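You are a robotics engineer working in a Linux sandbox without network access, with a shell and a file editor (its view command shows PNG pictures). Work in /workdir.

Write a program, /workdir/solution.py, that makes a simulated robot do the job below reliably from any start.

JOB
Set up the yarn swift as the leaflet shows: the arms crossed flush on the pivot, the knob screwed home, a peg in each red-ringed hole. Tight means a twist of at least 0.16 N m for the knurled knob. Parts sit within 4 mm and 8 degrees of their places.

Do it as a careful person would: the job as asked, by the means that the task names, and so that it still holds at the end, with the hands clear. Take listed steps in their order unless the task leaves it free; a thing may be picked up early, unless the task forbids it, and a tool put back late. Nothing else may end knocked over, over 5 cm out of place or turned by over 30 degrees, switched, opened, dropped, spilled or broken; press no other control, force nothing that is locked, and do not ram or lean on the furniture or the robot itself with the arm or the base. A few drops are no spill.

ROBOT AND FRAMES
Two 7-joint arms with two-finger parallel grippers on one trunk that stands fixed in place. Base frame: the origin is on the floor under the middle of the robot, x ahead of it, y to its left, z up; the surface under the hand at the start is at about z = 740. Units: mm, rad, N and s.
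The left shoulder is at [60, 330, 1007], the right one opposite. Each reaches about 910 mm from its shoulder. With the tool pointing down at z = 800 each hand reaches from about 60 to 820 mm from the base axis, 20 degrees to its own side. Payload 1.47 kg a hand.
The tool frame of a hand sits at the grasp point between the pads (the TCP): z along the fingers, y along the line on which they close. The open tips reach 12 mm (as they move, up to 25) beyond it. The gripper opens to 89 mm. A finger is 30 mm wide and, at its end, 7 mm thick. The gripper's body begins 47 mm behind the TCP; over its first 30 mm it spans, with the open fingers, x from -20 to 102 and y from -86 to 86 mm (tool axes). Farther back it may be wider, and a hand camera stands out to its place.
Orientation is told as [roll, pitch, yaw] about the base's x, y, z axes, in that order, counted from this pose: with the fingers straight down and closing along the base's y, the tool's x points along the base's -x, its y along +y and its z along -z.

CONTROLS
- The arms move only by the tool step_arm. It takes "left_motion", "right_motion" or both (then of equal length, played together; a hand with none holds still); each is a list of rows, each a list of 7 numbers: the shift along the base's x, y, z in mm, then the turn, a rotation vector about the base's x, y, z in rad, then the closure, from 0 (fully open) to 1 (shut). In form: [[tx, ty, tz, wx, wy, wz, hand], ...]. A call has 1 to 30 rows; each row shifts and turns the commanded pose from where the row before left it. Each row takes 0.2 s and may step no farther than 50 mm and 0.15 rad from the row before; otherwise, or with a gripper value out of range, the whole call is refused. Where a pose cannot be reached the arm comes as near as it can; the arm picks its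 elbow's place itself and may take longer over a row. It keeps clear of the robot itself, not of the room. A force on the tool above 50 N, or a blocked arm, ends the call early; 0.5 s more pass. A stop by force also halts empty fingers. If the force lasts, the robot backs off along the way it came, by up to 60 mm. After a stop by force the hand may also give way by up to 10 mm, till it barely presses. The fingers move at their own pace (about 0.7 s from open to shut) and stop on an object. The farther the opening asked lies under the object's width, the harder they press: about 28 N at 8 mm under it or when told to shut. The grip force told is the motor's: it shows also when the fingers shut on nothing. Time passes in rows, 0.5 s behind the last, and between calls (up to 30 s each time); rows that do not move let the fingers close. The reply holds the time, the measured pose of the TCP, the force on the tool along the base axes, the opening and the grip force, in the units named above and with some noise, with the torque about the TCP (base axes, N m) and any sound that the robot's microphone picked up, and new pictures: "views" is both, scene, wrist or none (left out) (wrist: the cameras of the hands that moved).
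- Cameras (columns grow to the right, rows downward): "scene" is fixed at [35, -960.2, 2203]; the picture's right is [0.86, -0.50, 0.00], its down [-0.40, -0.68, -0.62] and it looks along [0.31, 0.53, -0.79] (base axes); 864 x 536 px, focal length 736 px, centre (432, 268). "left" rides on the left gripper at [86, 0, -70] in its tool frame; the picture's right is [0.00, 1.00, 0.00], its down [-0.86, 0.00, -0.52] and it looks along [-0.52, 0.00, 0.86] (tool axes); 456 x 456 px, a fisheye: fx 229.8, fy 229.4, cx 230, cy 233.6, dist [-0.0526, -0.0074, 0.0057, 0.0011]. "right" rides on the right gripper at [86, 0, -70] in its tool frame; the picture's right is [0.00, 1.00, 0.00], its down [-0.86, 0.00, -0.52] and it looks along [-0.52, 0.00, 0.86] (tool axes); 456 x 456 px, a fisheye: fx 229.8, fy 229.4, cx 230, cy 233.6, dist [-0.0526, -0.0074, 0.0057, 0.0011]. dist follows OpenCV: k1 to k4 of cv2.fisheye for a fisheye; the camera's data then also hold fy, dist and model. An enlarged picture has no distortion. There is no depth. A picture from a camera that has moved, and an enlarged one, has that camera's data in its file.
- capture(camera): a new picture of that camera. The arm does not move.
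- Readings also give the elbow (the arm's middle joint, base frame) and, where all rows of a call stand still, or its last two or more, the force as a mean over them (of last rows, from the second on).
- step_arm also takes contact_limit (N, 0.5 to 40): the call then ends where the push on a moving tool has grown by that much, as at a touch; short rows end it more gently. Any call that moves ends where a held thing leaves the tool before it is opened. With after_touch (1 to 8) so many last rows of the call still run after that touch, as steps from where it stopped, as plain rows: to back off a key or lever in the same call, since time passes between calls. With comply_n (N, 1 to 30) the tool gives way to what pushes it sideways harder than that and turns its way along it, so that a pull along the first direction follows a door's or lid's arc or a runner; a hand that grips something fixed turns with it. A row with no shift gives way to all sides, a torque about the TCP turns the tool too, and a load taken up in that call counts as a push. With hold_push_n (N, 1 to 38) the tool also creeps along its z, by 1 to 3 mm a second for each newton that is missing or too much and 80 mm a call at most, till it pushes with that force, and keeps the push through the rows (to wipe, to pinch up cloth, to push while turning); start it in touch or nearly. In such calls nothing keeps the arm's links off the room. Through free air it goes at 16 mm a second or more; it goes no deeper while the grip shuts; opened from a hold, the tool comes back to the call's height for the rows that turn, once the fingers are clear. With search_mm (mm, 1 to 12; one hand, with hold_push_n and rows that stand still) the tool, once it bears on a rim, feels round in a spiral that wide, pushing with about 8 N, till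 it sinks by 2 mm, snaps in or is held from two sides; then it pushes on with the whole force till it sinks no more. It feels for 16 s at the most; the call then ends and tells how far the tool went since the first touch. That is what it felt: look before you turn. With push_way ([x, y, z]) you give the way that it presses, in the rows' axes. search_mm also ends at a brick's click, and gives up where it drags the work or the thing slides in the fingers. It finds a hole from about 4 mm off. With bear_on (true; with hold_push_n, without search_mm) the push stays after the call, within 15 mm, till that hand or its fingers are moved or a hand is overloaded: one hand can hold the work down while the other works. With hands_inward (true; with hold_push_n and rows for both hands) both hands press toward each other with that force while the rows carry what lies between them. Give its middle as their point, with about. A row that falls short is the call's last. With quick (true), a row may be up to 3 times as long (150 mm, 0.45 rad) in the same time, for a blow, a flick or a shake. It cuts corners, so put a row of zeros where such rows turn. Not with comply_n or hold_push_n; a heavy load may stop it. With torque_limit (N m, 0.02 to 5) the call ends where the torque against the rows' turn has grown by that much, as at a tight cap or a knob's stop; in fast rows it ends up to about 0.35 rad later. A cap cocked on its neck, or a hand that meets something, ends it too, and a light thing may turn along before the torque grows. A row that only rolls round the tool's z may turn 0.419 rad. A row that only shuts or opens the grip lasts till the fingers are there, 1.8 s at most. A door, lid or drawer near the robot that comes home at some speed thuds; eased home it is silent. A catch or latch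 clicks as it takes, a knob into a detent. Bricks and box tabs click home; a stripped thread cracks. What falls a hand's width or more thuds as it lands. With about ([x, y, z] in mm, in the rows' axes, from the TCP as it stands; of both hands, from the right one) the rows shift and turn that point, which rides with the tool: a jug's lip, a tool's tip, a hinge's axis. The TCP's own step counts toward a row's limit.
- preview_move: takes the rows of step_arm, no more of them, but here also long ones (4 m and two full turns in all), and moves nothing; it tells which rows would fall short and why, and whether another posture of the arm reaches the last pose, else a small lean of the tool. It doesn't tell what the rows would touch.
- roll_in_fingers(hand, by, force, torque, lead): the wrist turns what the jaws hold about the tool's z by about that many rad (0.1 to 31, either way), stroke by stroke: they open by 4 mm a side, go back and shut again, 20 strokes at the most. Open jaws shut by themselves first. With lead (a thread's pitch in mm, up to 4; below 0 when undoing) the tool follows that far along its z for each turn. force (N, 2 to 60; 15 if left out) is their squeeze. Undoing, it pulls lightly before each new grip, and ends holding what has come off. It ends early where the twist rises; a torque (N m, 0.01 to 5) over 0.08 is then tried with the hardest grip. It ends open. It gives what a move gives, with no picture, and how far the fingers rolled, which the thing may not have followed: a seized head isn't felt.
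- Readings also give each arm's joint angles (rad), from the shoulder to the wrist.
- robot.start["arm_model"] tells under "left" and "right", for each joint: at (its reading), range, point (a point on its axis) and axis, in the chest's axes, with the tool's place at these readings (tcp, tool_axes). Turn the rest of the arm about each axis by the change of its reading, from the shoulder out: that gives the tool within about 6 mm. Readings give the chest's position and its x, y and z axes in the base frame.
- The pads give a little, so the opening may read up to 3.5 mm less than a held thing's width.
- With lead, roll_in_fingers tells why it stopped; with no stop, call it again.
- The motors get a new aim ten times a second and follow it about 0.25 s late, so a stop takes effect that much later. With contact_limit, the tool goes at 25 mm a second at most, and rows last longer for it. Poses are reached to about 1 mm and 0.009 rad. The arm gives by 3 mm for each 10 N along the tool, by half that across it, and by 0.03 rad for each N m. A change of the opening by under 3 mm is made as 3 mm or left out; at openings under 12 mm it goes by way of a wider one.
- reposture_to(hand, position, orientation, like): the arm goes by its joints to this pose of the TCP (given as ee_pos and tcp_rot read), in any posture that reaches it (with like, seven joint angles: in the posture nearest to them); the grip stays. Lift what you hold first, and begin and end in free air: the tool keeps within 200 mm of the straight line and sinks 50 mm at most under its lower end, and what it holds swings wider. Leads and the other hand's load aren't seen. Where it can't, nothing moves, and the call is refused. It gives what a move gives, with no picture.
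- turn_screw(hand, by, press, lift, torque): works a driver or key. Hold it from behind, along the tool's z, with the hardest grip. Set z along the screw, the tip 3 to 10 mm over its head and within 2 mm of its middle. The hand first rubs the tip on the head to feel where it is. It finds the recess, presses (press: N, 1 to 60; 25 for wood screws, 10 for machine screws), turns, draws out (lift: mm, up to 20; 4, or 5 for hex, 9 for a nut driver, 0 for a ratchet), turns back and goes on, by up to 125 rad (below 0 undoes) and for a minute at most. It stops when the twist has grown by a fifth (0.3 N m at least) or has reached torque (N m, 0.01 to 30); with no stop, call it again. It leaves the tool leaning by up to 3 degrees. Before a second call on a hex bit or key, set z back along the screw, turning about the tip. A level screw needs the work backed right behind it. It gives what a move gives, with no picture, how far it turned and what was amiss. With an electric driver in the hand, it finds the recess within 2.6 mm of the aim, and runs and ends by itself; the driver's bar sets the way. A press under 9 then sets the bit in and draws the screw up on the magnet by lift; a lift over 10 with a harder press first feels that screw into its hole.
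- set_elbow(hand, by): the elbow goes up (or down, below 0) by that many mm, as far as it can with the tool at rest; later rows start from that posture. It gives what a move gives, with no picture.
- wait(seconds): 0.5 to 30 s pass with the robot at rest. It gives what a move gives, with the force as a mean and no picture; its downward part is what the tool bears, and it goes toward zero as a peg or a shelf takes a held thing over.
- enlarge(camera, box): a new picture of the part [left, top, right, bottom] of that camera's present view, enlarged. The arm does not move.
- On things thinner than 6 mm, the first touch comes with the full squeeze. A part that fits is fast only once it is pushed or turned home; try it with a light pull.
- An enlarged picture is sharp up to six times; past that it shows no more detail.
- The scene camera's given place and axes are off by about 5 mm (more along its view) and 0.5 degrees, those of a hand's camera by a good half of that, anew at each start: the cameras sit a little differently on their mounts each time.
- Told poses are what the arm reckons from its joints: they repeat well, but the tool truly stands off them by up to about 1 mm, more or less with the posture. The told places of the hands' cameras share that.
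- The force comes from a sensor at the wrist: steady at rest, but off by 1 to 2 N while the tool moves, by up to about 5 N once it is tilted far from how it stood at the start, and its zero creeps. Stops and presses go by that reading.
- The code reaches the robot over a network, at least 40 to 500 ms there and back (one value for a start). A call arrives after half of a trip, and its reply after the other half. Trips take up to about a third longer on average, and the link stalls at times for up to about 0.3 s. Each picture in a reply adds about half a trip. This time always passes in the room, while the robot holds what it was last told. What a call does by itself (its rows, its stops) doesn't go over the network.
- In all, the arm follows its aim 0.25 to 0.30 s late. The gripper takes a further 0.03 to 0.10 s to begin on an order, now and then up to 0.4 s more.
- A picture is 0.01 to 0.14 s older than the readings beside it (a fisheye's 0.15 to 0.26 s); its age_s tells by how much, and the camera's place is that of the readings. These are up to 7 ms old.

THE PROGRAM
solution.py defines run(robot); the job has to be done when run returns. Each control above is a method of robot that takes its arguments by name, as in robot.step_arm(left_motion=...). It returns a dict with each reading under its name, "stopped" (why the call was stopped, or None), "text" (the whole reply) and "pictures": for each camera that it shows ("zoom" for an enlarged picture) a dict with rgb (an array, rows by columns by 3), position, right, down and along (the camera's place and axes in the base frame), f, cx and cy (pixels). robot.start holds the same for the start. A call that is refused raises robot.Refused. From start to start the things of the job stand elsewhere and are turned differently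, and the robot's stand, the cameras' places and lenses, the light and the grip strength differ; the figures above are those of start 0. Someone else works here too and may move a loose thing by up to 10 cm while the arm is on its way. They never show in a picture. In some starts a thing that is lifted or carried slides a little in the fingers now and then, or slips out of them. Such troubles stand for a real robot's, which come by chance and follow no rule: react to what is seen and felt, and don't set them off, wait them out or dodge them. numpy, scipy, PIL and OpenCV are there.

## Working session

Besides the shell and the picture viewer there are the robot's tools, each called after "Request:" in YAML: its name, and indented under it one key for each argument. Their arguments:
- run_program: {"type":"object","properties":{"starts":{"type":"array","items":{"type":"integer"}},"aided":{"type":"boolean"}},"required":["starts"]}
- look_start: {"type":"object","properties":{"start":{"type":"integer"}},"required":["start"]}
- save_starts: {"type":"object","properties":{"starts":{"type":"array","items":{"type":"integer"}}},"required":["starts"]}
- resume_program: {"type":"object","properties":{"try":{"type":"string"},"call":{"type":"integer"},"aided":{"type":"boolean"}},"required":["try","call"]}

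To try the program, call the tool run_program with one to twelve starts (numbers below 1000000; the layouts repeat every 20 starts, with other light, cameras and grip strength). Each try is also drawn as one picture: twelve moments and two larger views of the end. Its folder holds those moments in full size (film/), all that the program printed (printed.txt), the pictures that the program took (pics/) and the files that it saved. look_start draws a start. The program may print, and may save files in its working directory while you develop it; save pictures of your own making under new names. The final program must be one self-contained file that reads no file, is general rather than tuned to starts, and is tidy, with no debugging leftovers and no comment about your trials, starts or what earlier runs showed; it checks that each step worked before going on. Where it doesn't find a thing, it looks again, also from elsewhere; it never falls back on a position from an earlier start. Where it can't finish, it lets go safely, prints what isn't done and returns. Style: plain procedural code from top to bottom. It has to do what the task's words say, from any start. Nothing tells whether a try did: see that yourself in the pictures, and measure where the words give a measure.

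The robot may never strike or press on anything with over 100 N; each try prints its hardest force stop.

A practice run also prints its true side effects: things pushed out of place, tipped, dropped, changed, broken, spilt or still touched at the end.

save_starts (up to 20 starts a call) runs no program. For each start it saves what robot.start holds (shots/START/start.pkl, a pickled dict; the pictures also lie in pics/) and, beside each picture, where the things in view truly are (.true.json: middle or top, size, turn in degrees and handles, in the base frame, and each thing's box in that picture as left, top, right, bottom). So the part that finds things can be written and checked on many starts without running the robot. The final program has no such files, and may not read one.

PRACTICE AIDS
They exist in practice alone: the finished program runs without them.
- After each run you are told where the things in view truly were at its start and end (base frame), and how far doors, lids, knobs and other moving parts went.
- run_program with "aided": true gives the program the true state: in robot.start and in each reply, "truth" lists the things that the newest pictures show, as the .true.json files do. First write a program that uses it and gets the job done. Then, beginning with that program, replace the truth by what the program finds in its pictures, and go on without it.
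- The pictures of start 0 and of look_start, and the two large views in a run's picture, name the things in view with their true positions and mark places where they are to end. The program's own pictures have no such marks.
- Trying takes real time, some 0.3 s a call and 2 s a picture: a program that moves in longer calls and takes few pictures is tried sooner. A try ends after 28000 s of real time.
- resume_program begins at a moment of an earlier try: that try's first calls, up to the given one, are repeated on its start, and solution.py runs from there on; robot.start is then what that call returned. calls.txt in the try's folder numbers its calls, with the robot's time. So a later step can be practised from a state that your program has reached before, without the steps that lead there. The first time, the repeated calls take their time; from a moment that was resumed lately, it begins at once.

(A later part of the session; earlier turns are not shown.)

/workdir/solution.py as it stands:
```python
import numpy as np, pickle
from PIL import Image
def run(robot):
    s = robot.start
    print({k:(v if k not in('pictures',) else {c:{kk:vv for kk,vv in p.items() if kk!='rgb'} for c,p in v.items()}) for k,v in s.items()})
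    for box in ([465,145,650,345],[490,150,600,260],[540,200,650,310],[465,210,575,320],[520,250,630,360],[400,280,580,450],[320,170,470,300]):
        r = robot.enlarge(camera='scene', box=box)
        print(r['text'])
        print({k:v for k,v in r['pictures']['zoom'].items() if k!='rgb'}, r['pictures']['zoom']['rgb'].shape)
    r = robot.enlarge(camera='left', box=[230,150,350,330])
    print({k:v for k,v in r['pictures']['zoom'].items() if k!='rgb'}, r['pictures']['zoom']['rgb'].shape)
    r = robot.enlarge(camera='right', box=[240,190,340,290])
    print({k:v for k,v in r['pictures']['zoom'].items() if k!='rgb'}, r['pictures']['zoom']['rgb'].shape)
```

View /workdir/dev/scenes0.png

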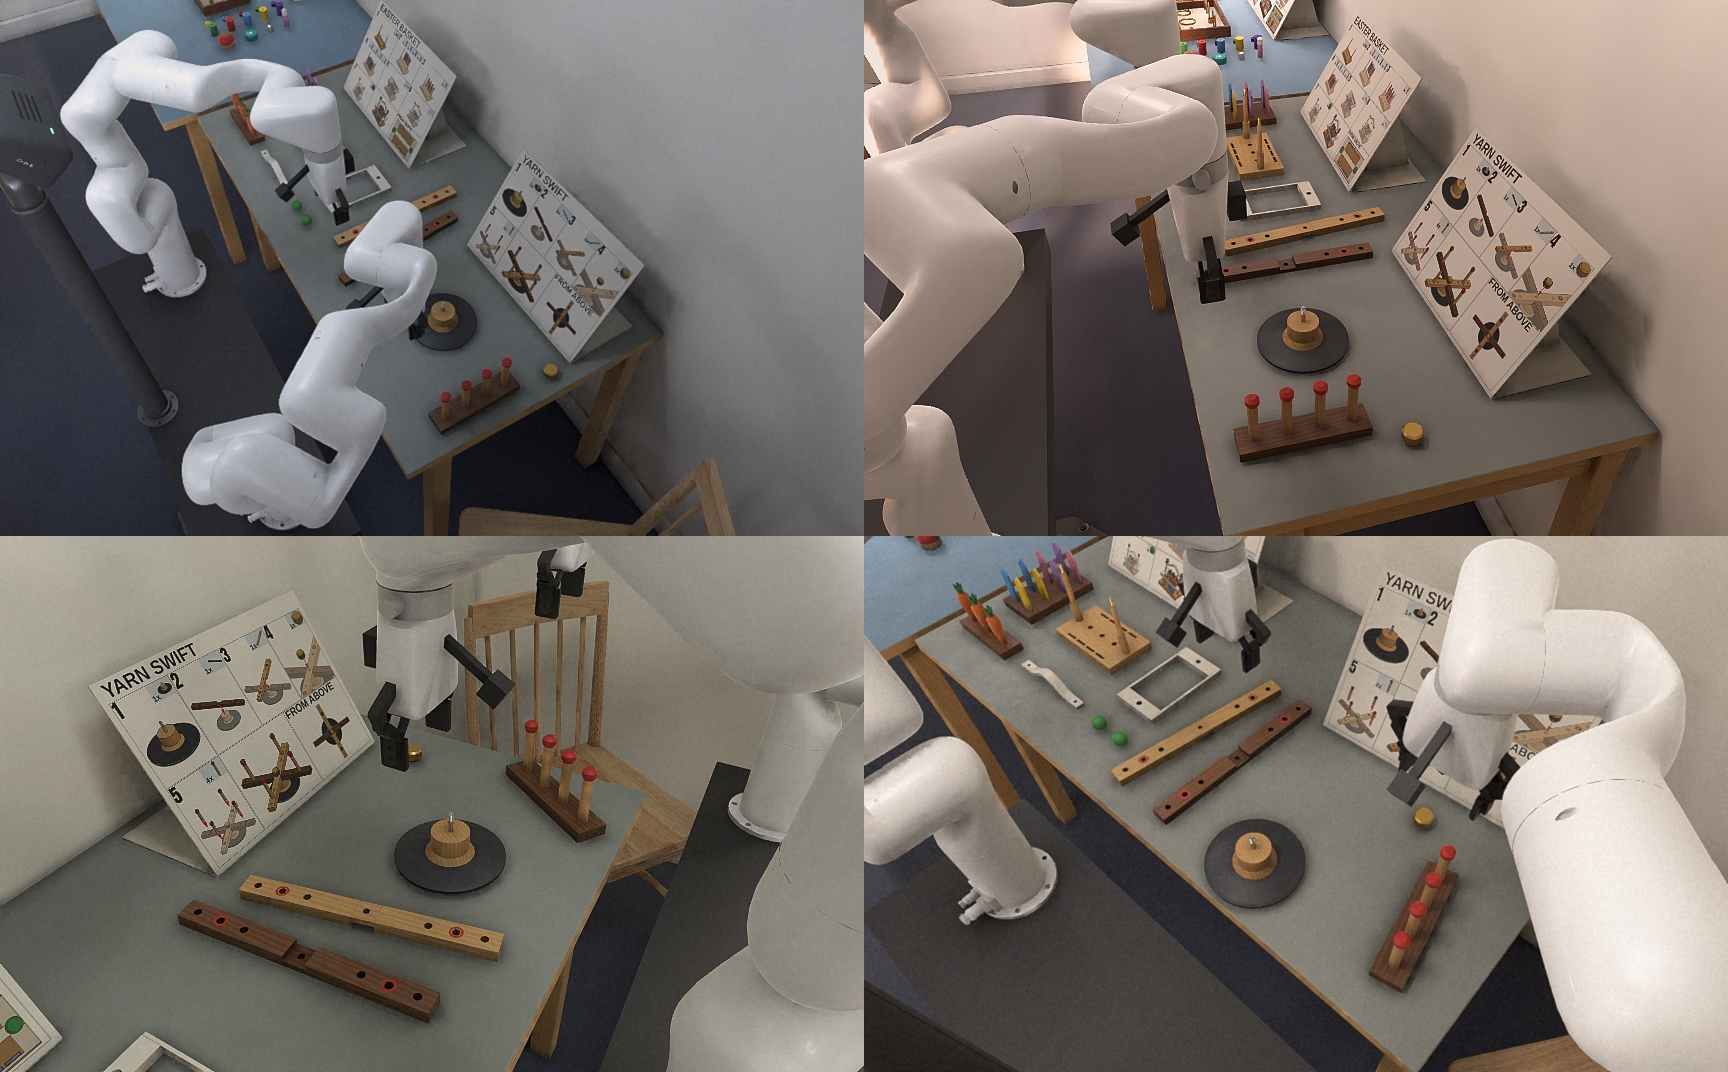

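View /workdir/dev/scenes1.png

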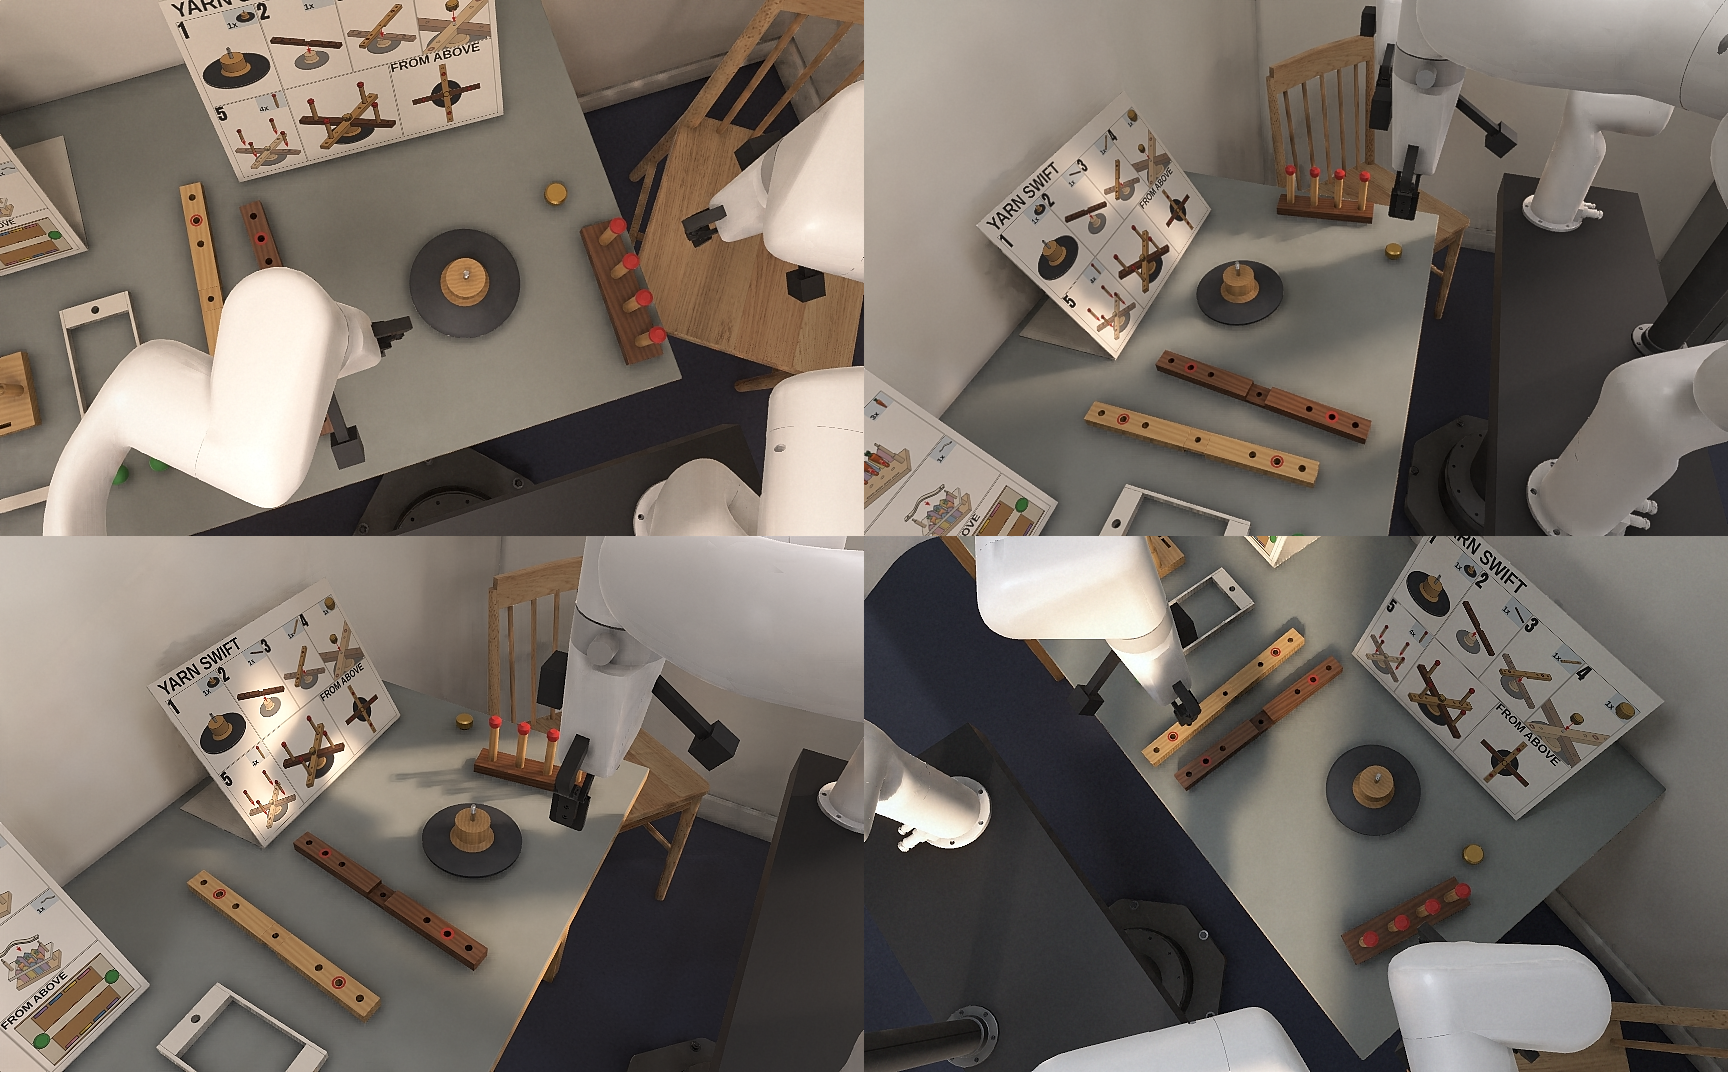

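View /workdir/dev/scenes2.png

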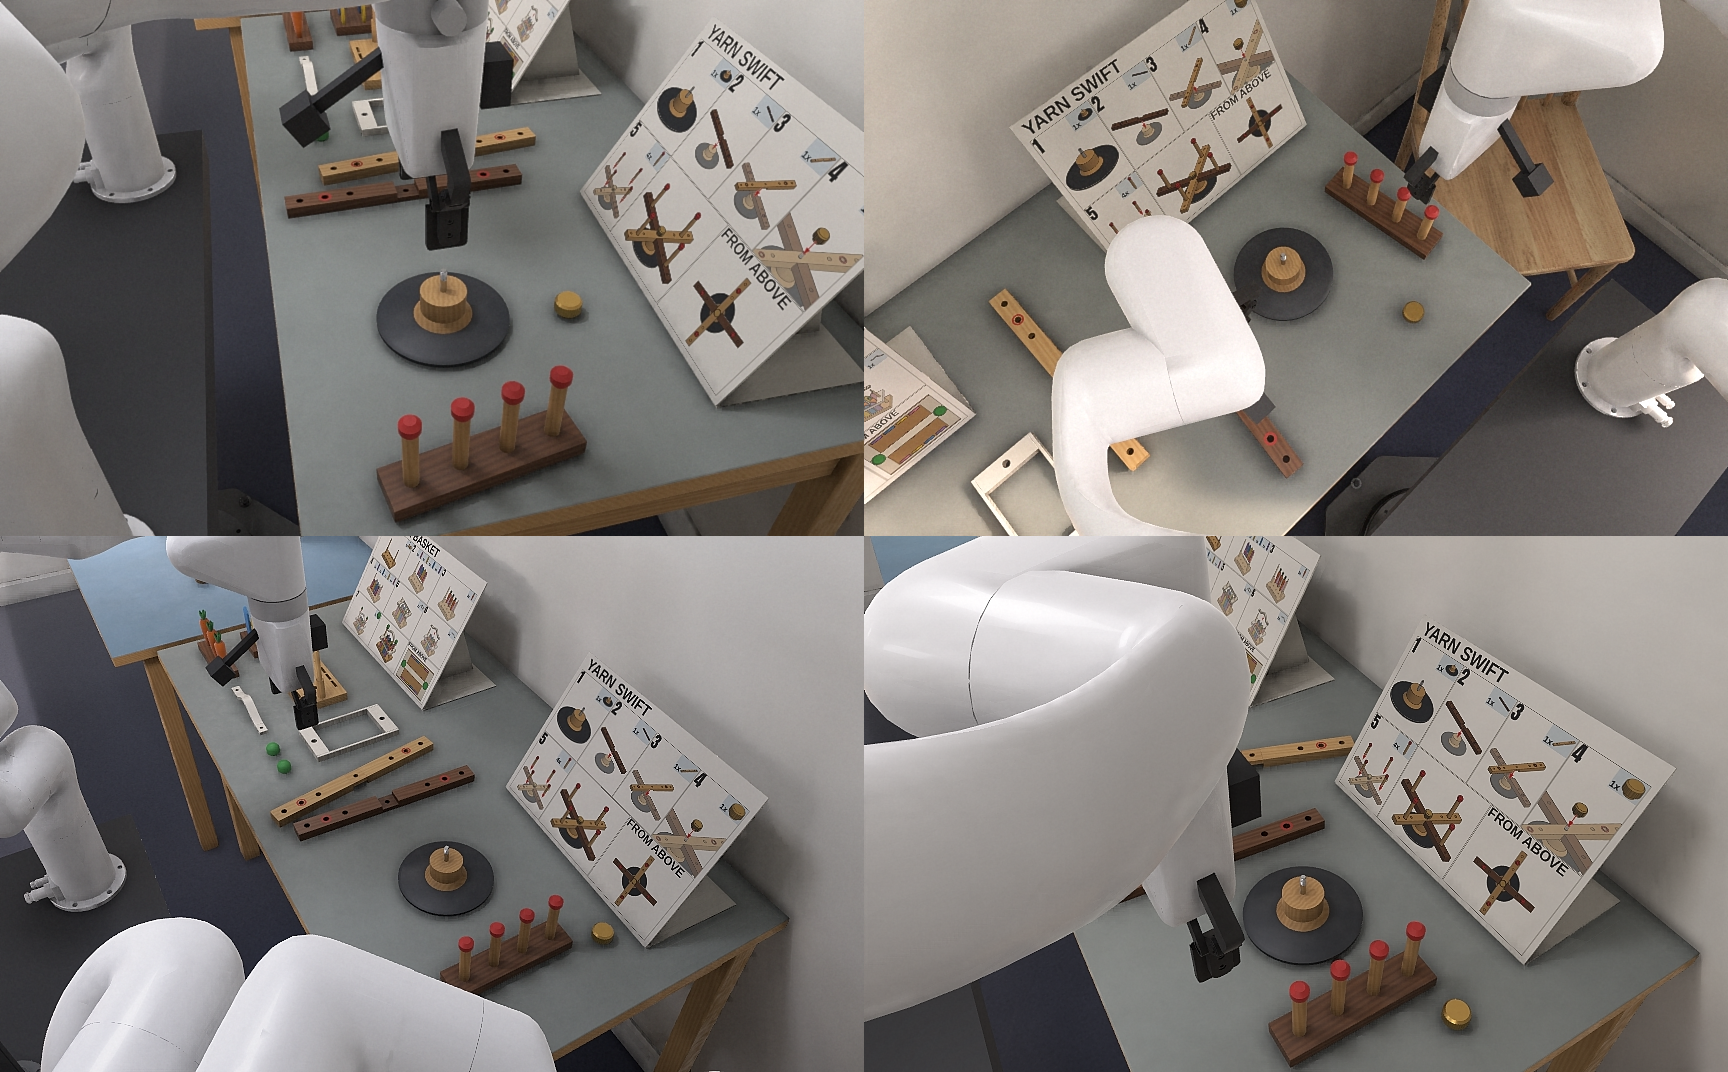

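View /workdir/dev/scenes3.png

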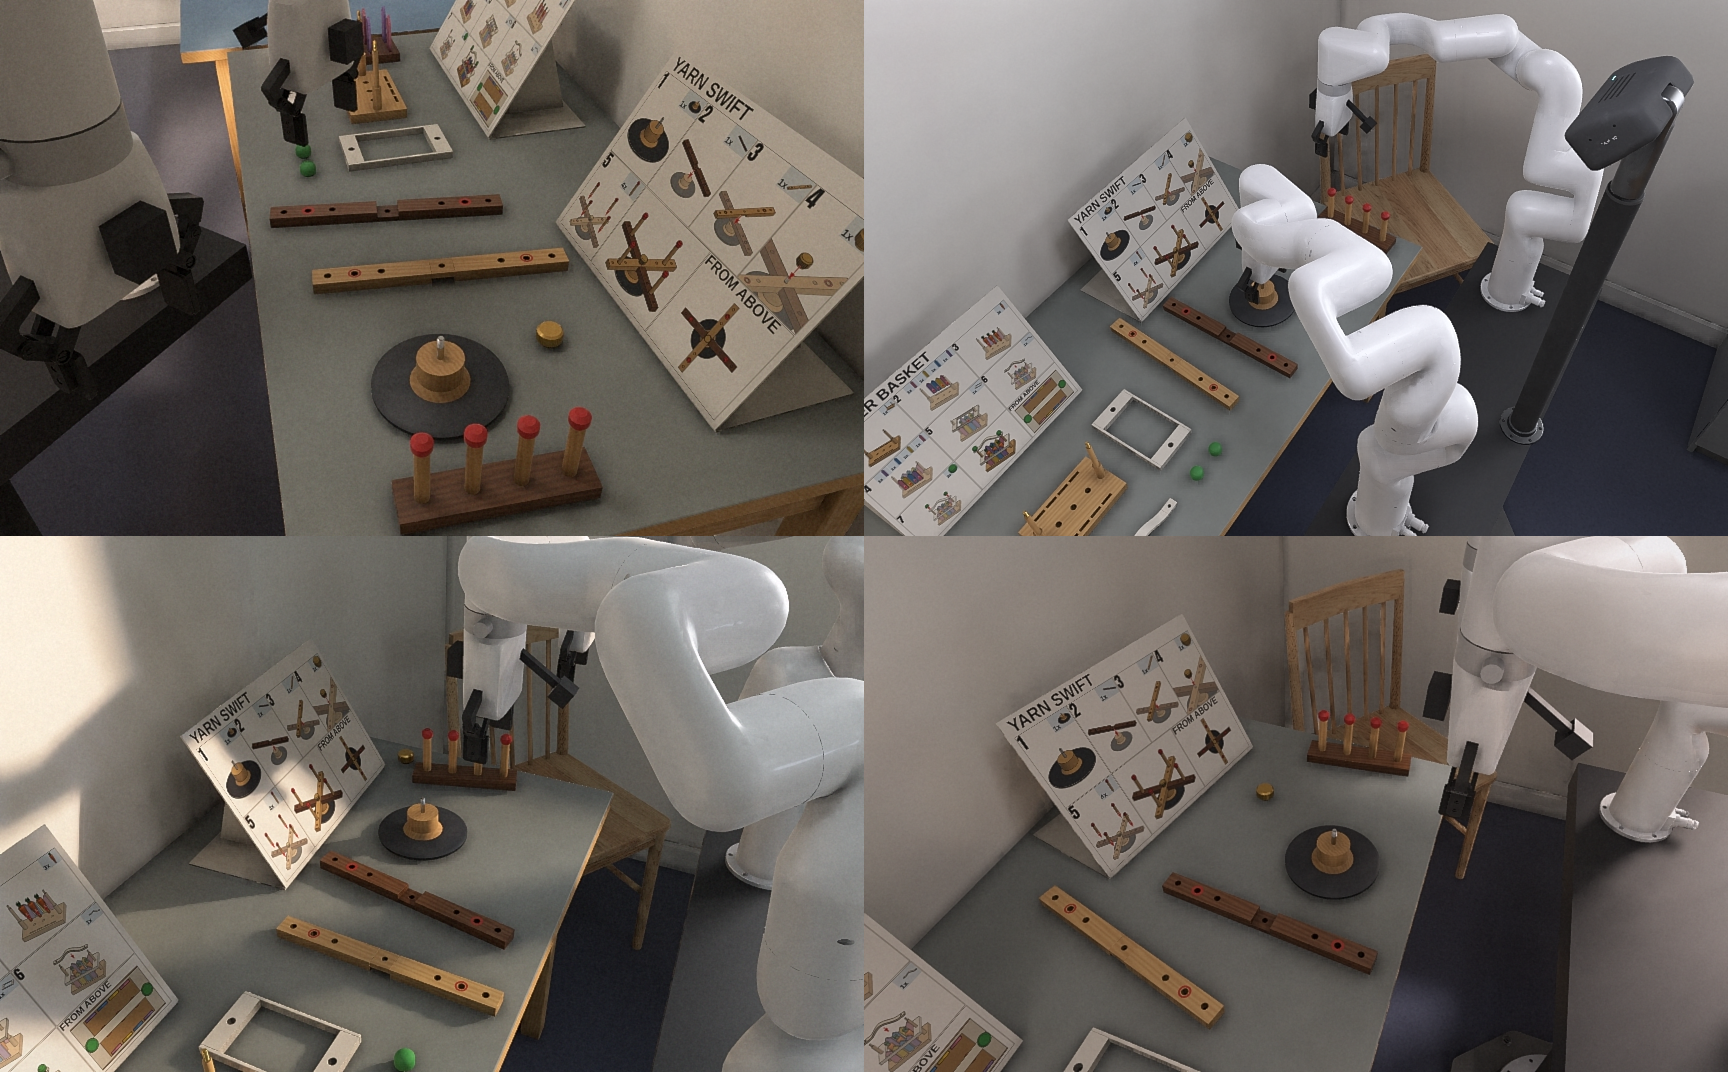

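View /workdir/dev/scenes4.png

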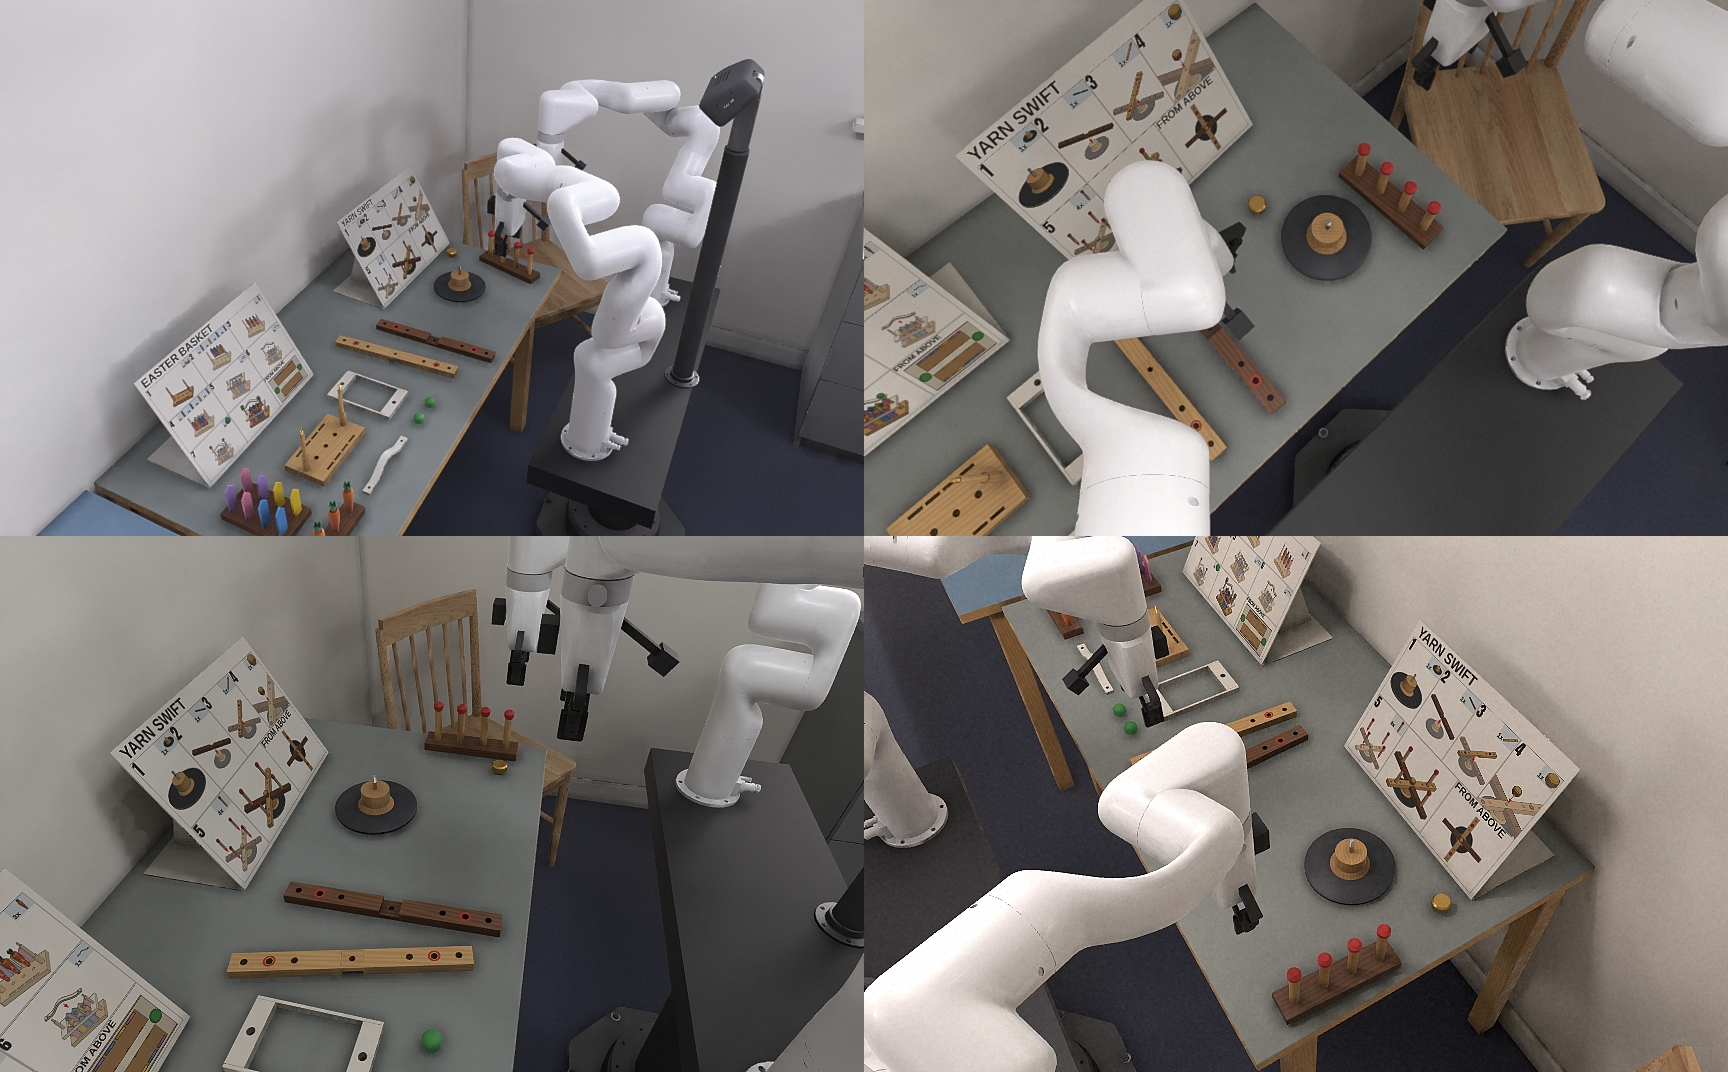

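```bash
cd /workdir
cat > dev/lib0.py <<'EOF'
import numpy as np, cv2, pickle
from scipy.spatial.transform import Rotation as Rot
R0 = np.diag([-1., 1., -1.])
S = {}
def upd(r):
    S['r'] = r
    return r
def pose(h):
    r = S['r']
    return np.array(r[h+'_ee_pos'], float), Rot.from_euler('xyz', r[h+'_tcp_rot']).as_matrix() @ R0
def ori(yaw, lean=0.0):
    return Rot.from_euler('z', yaw).as_matrix() @ R0 @ Rot.from_euler('y', lean).as_matrix()
def rows_to(h, p, R, g, step=40, turn=0.14):
    p0, Ra = pose(h)
    d = np.array(p, float) - p0
    w = Rot.from_matrix(R @ Ra.T).as_rotvec()
    n = int(max(1, np.ceil(np.linalg.norm(d)/step), np.ceil(np.linalg.norm(w)/turn)))
    return [[*(d/n), *(w/n), g]]*n
def go(robot, h, p, R, g, step=40, still=0, **kw):
    rows = rows_to(h, p, R, g, step) + [[0]*6+[g]]*still
    rows = [[float(x) for x in r] for r in rows]
    for i in range(0, len(rows), 30):
        r = upd(robot.step_arm(**{h+'_motion': rows[i:i+30]}, **kw))
        if r['stopped']: break
    p1, R1 = pose(h)
    print(h, 'err', np.round(p1-p,1), np.round(Rot.from_matrix(R1@R.T).as_rotvec(),3), 'F', r[h+'_wrist_force'], 'T', r[h+'_torque'], 'w', r[h+'_width'], r[h+'_gripper_force'], 'q', r[h+'_joint angles'], r['stopped'], 't', r['clock'])
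    extra = [l for l in r['text'].split('\n') if not l.startswith(('left_','right_','chest','clock'))]
    if extra: print('   ', extra)
    return r
def cam_of(h):
    p, R = pose(h)
    c = dict(S['cam'][h])
    c['position'] = p + R @ S['mount'][h][0]
    A = R @ S['mount'][h][1]
    c['right'], c['down'], c['along'] = A.T
    return c
def init(robot):
    upd(robot.start)
    S['cam'] = {}; S['mount'] = {}
    for h in ('left','right'):
        c = robot.start['pictures'].get(h) if 'pictures' in robot.start else None
        if c is None: c = robot.capture(camera=h)['pictures'][h]
        p, R = pose(h)
        S['cam'][h] = c
        S['mount'][h] = (R.T @ (c['position']-p), R.T @ np.array([c['right'],c['down'],c['along']]).T)
def project(c, P):
    Q = (np.asarray(P,float) - c['position']) @ np.array([c['right'],c['down'],c['along']]).T
    if c.get('model') == 'fisheye':
        r = np.hypot(Q[...,0],Q[...,1])+1e-9
        t = np.arctan2(r,Q[...,2]); k = c['dist']
        td = t*(1+k[0]*t**2+k[1]*t**4+k[2]*t**6+k[3]*t**8)
        return np.stack([c['f']*td*Q[...,0]/r+c['cx'], c['fy']*td*Q[...,1]/r+c['cy']],-1)
    return np.stack([c['f']*Q[...,0]/Q[...,2]+c['cx'], c['f']*Q[...,1]/Q[...,2]+c['cy']],-1)
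def zoom(robot, h, P, half):
    c = cam_of(h) if h!='scene' else robot.start['pictures']['scene']
    u,v = project(c,P)
    r = robot.enlarge(camera=h, box=[int(u-half),int(v-half),int(u+half),int(v+half)])
    return r['pictures']['zoom']
def truth(r, name):
    return [t for t in r['truth'] if t['name']==name]
EOF
cat > dev/e1.py <<'EOF'
def run(robot):
    init(robot)
    print(S['mount'])
    T = robot.start
    b = np.array(truth(T,'swift base')[0]['centre'])
    d = np.array(truth(T,'dark swift arm')[0]['centre'])
    pl = np.array(truth(T,'pale swift arm')[0]['centre'])
    k = np.array(truth(T,'knurled knob')[0]['centre'])
    pg = np.array(truth(T,'yarn peg')[0]['centre'])
    go(robot,'right',[400,-450,1000],ori(-1.5),0)
    go(robot,'left',[450,100,1000],ori(1.5),0)
    go(robot,'left',[450,100,1000],ori(3.0),0,views='wrist')
    for P,zt in ((d,758),(pl,758)):
        go(robot,'left',[P[0]-40,P[1],900],ori(np.pi),0)
        zoom(robot,'left',[P[0],P[1],zt],120)
        go(robot,'left',[P[0]-40,P[1],800],ori(np.pi),0,views='wrist')
        zoom(robot,'left',[P[0],P[1],zt],60)
        go(robot,'left',[P[0]-160,P[1]-10,800],ori(np.pi),0)
        zoom(robot,'left',[P[0]-120,P[1]-10,zt],100)
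        go(robot,'left',[P[0]-40,P[1],900],ori(np.pi),0)
    go(robot,'left',[b[0]-86,b[1],900],ori(np.pi),0)
    zoom(robot,'left',[b[0],b[1],790],100)
    go(robot,'left',[b[0]-86,b[1],830],ori(np.pi),0)
    zoom(robot,'left',[b[0],b[1],800],60)
    go(robot,'left',[b[0]-86,b[1],900],ori(np.pi),0)
    go(robot,'left',[b[0],b[1]+70,900],ori(np.pi/2),0)
    go(robot,'left',[b[0],b[1]+70,800],ori(np.pi/2),0,views='wrist')
    zoom(robot,'left',[b[0],b[1],800],45)
    go(robot,'left',[b[0],b[1]+150,900],ori(np.pi/2),0)
    # right: peg
    go(robot,'right',[pg[0],pg[1],900],ori(-np.pi/2),0.4)
    zoom(robot,'right',[pg[0],pg[1],810],70)
    go(robot,'right',[pg[0],pg[1],838],ori(-np.pi/2),0.4, step=20)
    go(robot,'right',[pg[0],pg[1],838],ori(-np.pi/2),1,still=3)
    go(robot,'right',[pg[0],pg[1],860],ori(-np.pi/2),1,step=5,still=3)
    go(robot,'right',[pg[0],pg[1],950],ori(-np.pi/2),1,still=3,views='wrist')
    zoom(robot,'right',[pg[0],pg[1],900],80)
    zoom(robot,'right',[pg[0],pg[1],865],38)
    go(robot,'right',[400,-200,950],ori(-np.pi/2),1)
    go(robot,'left',[400,0,900],ori(np.pi/2),0,views='wrist')
    zoom(robot,'left',[400,-200,910],45)
    zoom(robot,'scene',[400,-200,910],45)
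    go(robot,'right',[pg[0],pg[1],870],ori(-np.pi/2),1)
    go(robot,'right',[pg[0],pg[1],830],ori(-np.pi/2),1,step=3,contact_limit=5)
    go(robot,'right',pose('right')[0],ori(-np.pi/2),0.4,still=3)
    go(robot,'right',[pg[0],pg[1],950],ori(-np.pi/2),0.4)
    go(robot,'right',[k[0],k[1],950],ori(-np.pi*.75),0.2)
    go(robot,'right',[k[0],k[1],800],ori(-np.pi*.75),0.2)
    zoom(robot,'right',[k[0],k[1],752],45)
    go(robot,'right',[k[0],k[1],762],ori(-np.pi*.75),0.2,step=10)
    go(robot,'right',[k[0],k[1],762],ori(-np.pi*.75),1,still=3,views='wrist')
    zoom(robot,'right',[k[0],k[1],752],55)
    go(robot,'right',[k[0],k[1],950],ori(-np.pi*.75),1,still=3)
    go(robot,'right',[400,-220,1000],ori(-np.pi/2),1)
    go(robot,'right',[400,-200,950],ori(-np.pi/2,-1.0),1)
    zoom(robot,'left',[400,-200,950],38)
    go(robot,'left',[400,0,850],ori(np.pi/2),0,views='wrist')
    zoom(robot,'left',[400,-200,950],38)
EOF
cat dev/lib0.py dev/e1.py > solution.py
cat > dev/mont.py <<'EOF'
import sys, glob, numpy as np, cv2
# usage: mont.py out cols size files...
out, cols, size = sys.argv[1], int(sys.argv[2]), int(sys.argv[3])
ims=[]
for f in sys.argv[4:]:
    m=cv2.imread(f); s=size/max(m.shape[:2]); m=cv2.resize(m,None,fx=s,fy=s,interpolation=cv2.INTER_AREA)
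    t=np.zeros((size,size,3),np.uint8); t[:m.shape[0],:m.shape[1]]=m[:size,:size]
    cv2.putText(t,f.split('/')[-1][:-4],(3,14),0,0.45,(0,255,255),1); ims.append(t)
while len(ims)%cols: ims.append(np.zeros_like(ims[0]))
cv2.imwrite(out,np.vstack([np.hstack(ims[i:i+cols]) for i in range(0,len(ims),cols)]))
EOF
```

```text
(no output)
```

Request:
run_program:
  starts: [0]
  aided: true

```text
start 0: the program crashed; ended at 43 s after 37 calls; force stops 0; side effects: none; picture: runs/003_start0/film.png
truly, at the start (base frame, mm): swift base middle [557.0, -120.0, 781.0], turned 3.0 degrees; dark swift arm middle [579.0, 132.0, 749.0], turned -173.0 degrees; pale swift arm middle [622.0, 231.0, 749.0], turned 1.0 degrees; yarn peg middle [430.0, -342.0, 800.0], turned -88.0 degrees; yarn peg middle [481.0, -341.0, 800.0], turned -88.0 degrees; yarn peg middle [533.0, -339.0, 800.0], turned -88.0 degrees; yarn peg middle [585.0, -337.0, 800.0], turned -88.0 degrees; knurled knob middle [695.0, -364.0, 751.0], turned 166.0 degrees; peg holder middle [507.0, -340.0, 750.0], turned -88.0 degrees; knob nut middle [408.0, 338.0, 752.0], turned -90.0 degrees
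truly, at the end (base frame, mm): swift base middle [493.0, -111.0, 781.0], turned 3.0 degrees; dark swift arm middle [579.0, 132.0, 749.0], turned -173.0 degrees; pale swift arm middle [622.0, 231.0, 749.0], turned 1.0 degrees; yarn peg middle [485.0, -263.0, 749.0], turned -14.0 degrees; yarn peg middle [481.0, -341.0, 800.0], turned -88.0 degrees; yarn peg middle [533.0, -339.0, 800.0], turned -88.0 degrees; yarn peg middle [585.0, -337.0, 800.0], turned -88.0 degrees; knurled knob middle [695.0, -364.0, 751.0], turned 166.0 degrees; peg holder middle [507.0, -340.0, 750.0], turned -88.0 degrees; knob nut middle [408.0, 338.0, 752.0], turned -90.0 degrees; knob nut middle [408.0, 400.0, 752.0], turned -90.0 degrees; basket hoop middle [568.0, 380.0, 747.0], turned 0.0 degrees; leaflet middle [838.0, -153.0, 873.0], turned -88.0 degrees
 -1.29] None t 33.2
    ["right joints allow a turn about the tool's z of: [4.538, -2.269]"]
right err [ 0.  -1.   1.1] [0.005 0.    0.001] F [-0.1, 0.4, 0.0] T [-0.06, 0.0, 0.0] w 52.8 0.0 q [1.028, -0.232, -1.084, 2.567, -0.309, 0.707, -1.375] None t 34.8
    ["right joints allow a turn about the tool's z of: [4.538, -2.269]"]
right err [-0.1  1.  -0.4] [ 0.003 -0.004 -0.007] F [0.1, 0.3, -0.2] T [-0.04, 0.02, 0.01] w 21.3 28.2 q [1.028, -0.227, -1.079, 2.573, -0.307, 0.698, -1.365] None t 36.2
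    ["right joints allow a turn about the tool's z of: [4.538, -2.269]"]
right err [ 0.  -0.3 -0.3] [-0.004  0.    -0.   ] F [0.0, 0.3, -0.2] T [-0.06, 0.01, 0.0] w 21.3 27.8 q [0.977, -0.298, -1.011, 2.543, -0.363, 0.794, -1.325] None t 38.4
    ["right joints allow a turn about the tool's z of: [4.538, -2.269]"]
right err [-0.2  0.3  0.5] [ 0.     0.003 -0.   ] F [-0.1, 0.3, -0.2] T [-0.05, -0.02, 0.0] w 21.3 28.3 q [0.913, -0.49, -0.85, 2.391, -0.401, 1.126, -1.262] None t 40.3
    ["right joints allow a turn about the tool's z of: [4.712, -2.269]"]
right err [  5.3 -25.6  -0.5] [-0.    -0.002 -0.002] F [-0.1, 0.6, 0.1] T [-0.11, -0.02, 0.01] w 0.0 19.8 q [1.0, -0.442, -0.644, 2.435, -0.295, 1.086, -1.025] stopped in row 4 (right hand): the held thing left the tool; the commanded pose is now the measured one t 41.8
    ["right joints allow a turn about the tool's z of: [4.363, -2.618]", 'heard: thud', 'stopped in row 4 (right hand): the held thing left the tool; the commanded pose is now the measured one']
left err [-0.7  1.1  0.2] [ 0.    -0.002  0.002] F [-0.4, 0.3, 0.3] T [-0.04, -0.06, 0.0] w 88.9 0.0 q [0.288, 0.098, 0.492, 2.14, -0.059, 0.915, -0.756] None t 43.2
    ["left joints allow a turn about the tool's z of: [2.269, -3.84]"]
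Traceback (most recent call last):
  File "solution.py", line 101, in run
    zoom(robot,'left',[400,-200,910],45)
    ~~~~^^^^^^^^^^^^^^^^^^^^^^^^^^^^^^^^
  File "solution.py", line 57, in zoom
    r = robot.enlarge(camera=h, box=[int(u-half),int(v-half),int(u+half),int(v+half)])
Refused: -176 is not a number from 0 to 456
```

```bash
cd /workdir && grep -v "joints allow a turn about the tool's z of: \[[-0-9., ]*\]\"\]$" runs/003_start0/printed.txt | cut -c1-220 | head -40; ls runs/003_start0/pics/*.png | xargs -n1 basename | tr '\n' ' '; python3 dev/mont.py dev/m.png 4 456 $(ls runs/003_start0/pics/*zoom.png)
```

```text
{'left': (array([ 86.06162769,   0.79217903, -69.27494996]), array([[-5.95798803e-04, -8.56533888e-01, -5.16087966e-01],
       [ 1.00000180e+00, -9.48264274e-04,  5.69606811e-04],
       [-8.98809156e-04, -5.16087443e-01,  8.56536034e-01]])), 'right': (array([ 85.22114575,   0.6932255 , -69.44476766]), array([[-9.08016912e-05, -8.56673848e-01, -5.15874416e-01],
       [ 1.00000300e+00, -9.72317445e-04,  1.38809125e-03],
       [-1.69963333e-03, -5.15777677e-01,  8.56671647e-01]]))}
right err [-0.7  0.5 -0.4] [ 0.002 -0.002  0.004] F [-0.1, 0.8, 0.1] T [-0.11, -0.01, -0.01] w 88.9 0.1 q [0.744, -0.672, -0.867, 2.306, -0.508, 1.342, -1.522] None t 2.9
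left err [ 0.2  0.2 -0.5] [-0.002  0.002 -0.003] F [0.2, -0.2, -0.2] T [0.02, 0.02, 0.0] w 88.9 0.1 q [0.473, -0.075, 0.056, 2.03, 0.007, 1.187, -1.117] None t 6.1
left err [ 0.5  0.5 -0.4] [0.002 0.002 0.005] F [0.0, 0.0, 0.1] T [-0.01, 0.01, 0.0] w 88.9 0.0 q [0.414, -0.073, 0.115, 2.028, 0.009, 1.189, 0.387] None t 8.9
left err [0.1 0.9 0.7] [-0.002  0.003 -0.002] F [0.2, 0.0, -0.3] T [0.0, 0.03, 0.0] w 88.9 0.1 q [0.342, 0.229, 0.051, 1.953, -0.01, 0.963, 0.396] None t 10.4
left err [-0.7 -0.5 -0.7] [ 0.005 -0.005 -0.002] F [0.1, -0.1, -0.1] T [0.02, 0.01, 0.0] w 88.9 0.1 q [0.351, 0.394, 0.045, 2.046, -0.037, 0.7, 0.419] None t 11.8
left err [-0.1 -0.4  0. ] [-0.003 -0.002 -0.002] F [-0.2, 0.0, 0.1] T [0.01, -0.02, 0.01] w 88.9 0.0 q [0.424, 0.119, 0.099, 2.449, -0.017, 0.571, 0.538] None t 13.2
left err [0.2 0.7 0.3] [-0.003  0.002 -0.002] F [-0.2, 0.0, 0.5] T [0.01, -0.03, 0.0] w 88.9 0.0 q [0.342, 0.229, 0.051, 1.953, -0.009, 0.96, 0.394] None t 14.8
left err [ 0.1 -0.5 -0.4] [-0.003 -0.     0.002] F [0.7, -0.3, 0.1] T [0.03, 0.1, 0.0] w 88.9 0.0 q [0.206, 0.271, -0.021, 1.899, 0.01, 0.972, 0.182] None t 16.0
left err [ 1.   0.5 -0.1] [0.005 0.001 0.004] F [0.4, 0.1, -0.1] T [0.0, 0.03, 0.01] w 88.9 0.0 q [0.206, 0.435, -0.019, 1.979, 0.005, 0.733, 0.188] None t 17.4
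left err [-0.8  0.3  0.2] [-0.002  0.    -0.004] F [0.2, -0.1, -0.1] T [0.03, 0.03, 0.01] w 88.9 0.0 q [0.258, 0.122, 0.005, 2.442, 0.002, 0.579, 0.258] None t 19.2
left err [ 1.  -0.2  0.6] [ 0.005 -0.004  0.004] F [0.2, -0.1, 0.0] T [0.02, 0.02, 0.0] w 88.9 0.1 q [0.211, 0.271, -0.023, 1.897, 0.0, 0.974, 0.192] None t 20.8
left err [-0.1 -0.7 -1.8] [-0.004  0.005  0.002] F [0.4, 0.2, 0.1] T [-0.03, 0.06, 0.0] w 88.9 0.1 q [0.719, 0.536, 0.141, 1.513, -0.075, 1.1, 0.878] None t 23.4
left err [-0.1  0.   1. ] [-0.    -0.003 -0.   ] F [0.1, -0.2, 0.4] T [0.03, 0.01, 0.0] w 88.9 0.0 q [0.726, 0.613, 0.131, 1.593, -0.096, 0.939, 0.89] None t 24.6
left err [-0.3  0.6 -0.1] [ 0.002 -0.    -0.   ] F [0.0, 0.1, -0.2] T [0.0, 0.0, 0.0] w 88.9 0.0 q [0.723, 0.532, 0.14, 1.515, -0.082, 1.101, 0.881] None t 25.7
left err [ 0.1 -0.6 -0.9] [0.005 0.    0.   ] F [-0.1, -0.1, 0.0] T [0.02, -0.01, 0.01] w 88.9 0.0 q [0.387, 0.623, 0.368, 1.408, -0.236, 1.155, -0.784] None t 28.8
left err [ 0.7 -0.1  1.1] [-0.005 -0.002  0.   ] F [0.0, 0.0, 0.1] T [-0.02, -0.01, 0.0] w 88.9 0.0 q [0.391, 0.74, 0.339, 1.511, -0.279, 0.934, -0.757] None t 30.0
left err [-0.6 -0.1 -0.2] [-0.002  0.004 -0.002] F [0.2, -0.1, 0.1] T [0.02, 0.03, 0.0] w 88.9 0.0 q [0.225, 0.456, 0.38, 1.665, -0.185, 1.059, -0.911] None t 31.8
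right err [ 0.3  0.6 -0.7] [-0.009  0.004  0.002] F [0.4, 0.0, -0.2] T [0.01, 0.06, 0.0] w 52.8 0.1 q [0.918, -0.389, -0.909, 2.484, -0.389, 0.946, -1.29] None t 33.2
right err [ 0.  -1.   1.1] [0.005 0.    0.001] F [-0.1, 0.4, 0.0] T [-0.06, 0.0, 0.0] w 52.8 0.0 q [1.028, -0.232, -1.084, 2.567, -0.309, 0.707, -1.375] None t 34.8
right err [-0.1  1.  -0.4] [ 0.003 -0.004 -0.007] F [0.1, 0.3, -0.2] T [-0.04, 0.02, 0.01] w 21.3 28.2 q [1.028, -0.227, -1.079, 2.573, -0.307, 0.698, -1.365] None t 36.2
right err [ 0.  -0.3 -0.3] [-0.004  0.    -0.   ] F [0.0, 0.3, -0.2] T [-0.06, 0.01, 0.0] w 21.3 27.8 q [0.977, -0.298, -1.011, 2.543, -0.363, 0.794, -1.325] None t 38.4
right err [-0.2  0.3  0.5] [ 0.     0.003 -0.   ] F [-0.1, 0.3, -0.2] T [-0.05, -0.02, 0.0] w 21.3 28.3 q [0.913, -0.49, -0.85, 2.391, -0.401, 1.126, -1.262] None t 40.3
right err [  5.3 -25.6  -0.5] [-0.    -0.002 -0.002] F [-0.1, 0.6, 0.1] T [-0.11, -0.02, 0.01] w 0.0 19.8 q [1.0, -0.442, -0.644, 2.435, -0.295, 1.086, -1.025] stopped in row 4 (right hand): the held thing left the tool;
    ["right joints allow a turn about the tool's z of: [4.363, -2.618]", 'heard: thud', 'stopped in row 4 (right hand): the held thing left the tool; the commanded pose is now the measured one']
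left err [-0.7  1.1  0.2] [ 0.    -0.002  0.002] F [-0.4, 0.3, 0.3] T [-0.04, -0.06, 0.0] w 88.9 0.0 q [0.288, 0.098, 0.492, 2.14, -0.059, 0.915, -0.756] None t 43.2
Traceback (most recent call last):
  File "solution.py", line 101, in run
    zoom(robot,'left',[400,-200,910],45)
    ~~~~^^^^^^^^^^^^^^^^^^^^^^^^^^^^^^^^
  File "solution.py", line 57, in zoom
    r = robot.enlarge(camera=h, box=[int(u-half),int(v-half),int(u+half),int(v+half)])
000_left.png 000_right.png 000_scene.png 004_left.png 006_zoom.png 007_left.png 009_zoom.png 011_zoom.png 014_zoom.png 015_left.png 017_zoom.png 019_zoom.png 023_zoom.png 025_zoom.png 029_left.png 030_zoom.png 033_zoom.png 038_right.png 040_zoom.png 041_zoom.png 043_left.png 
```

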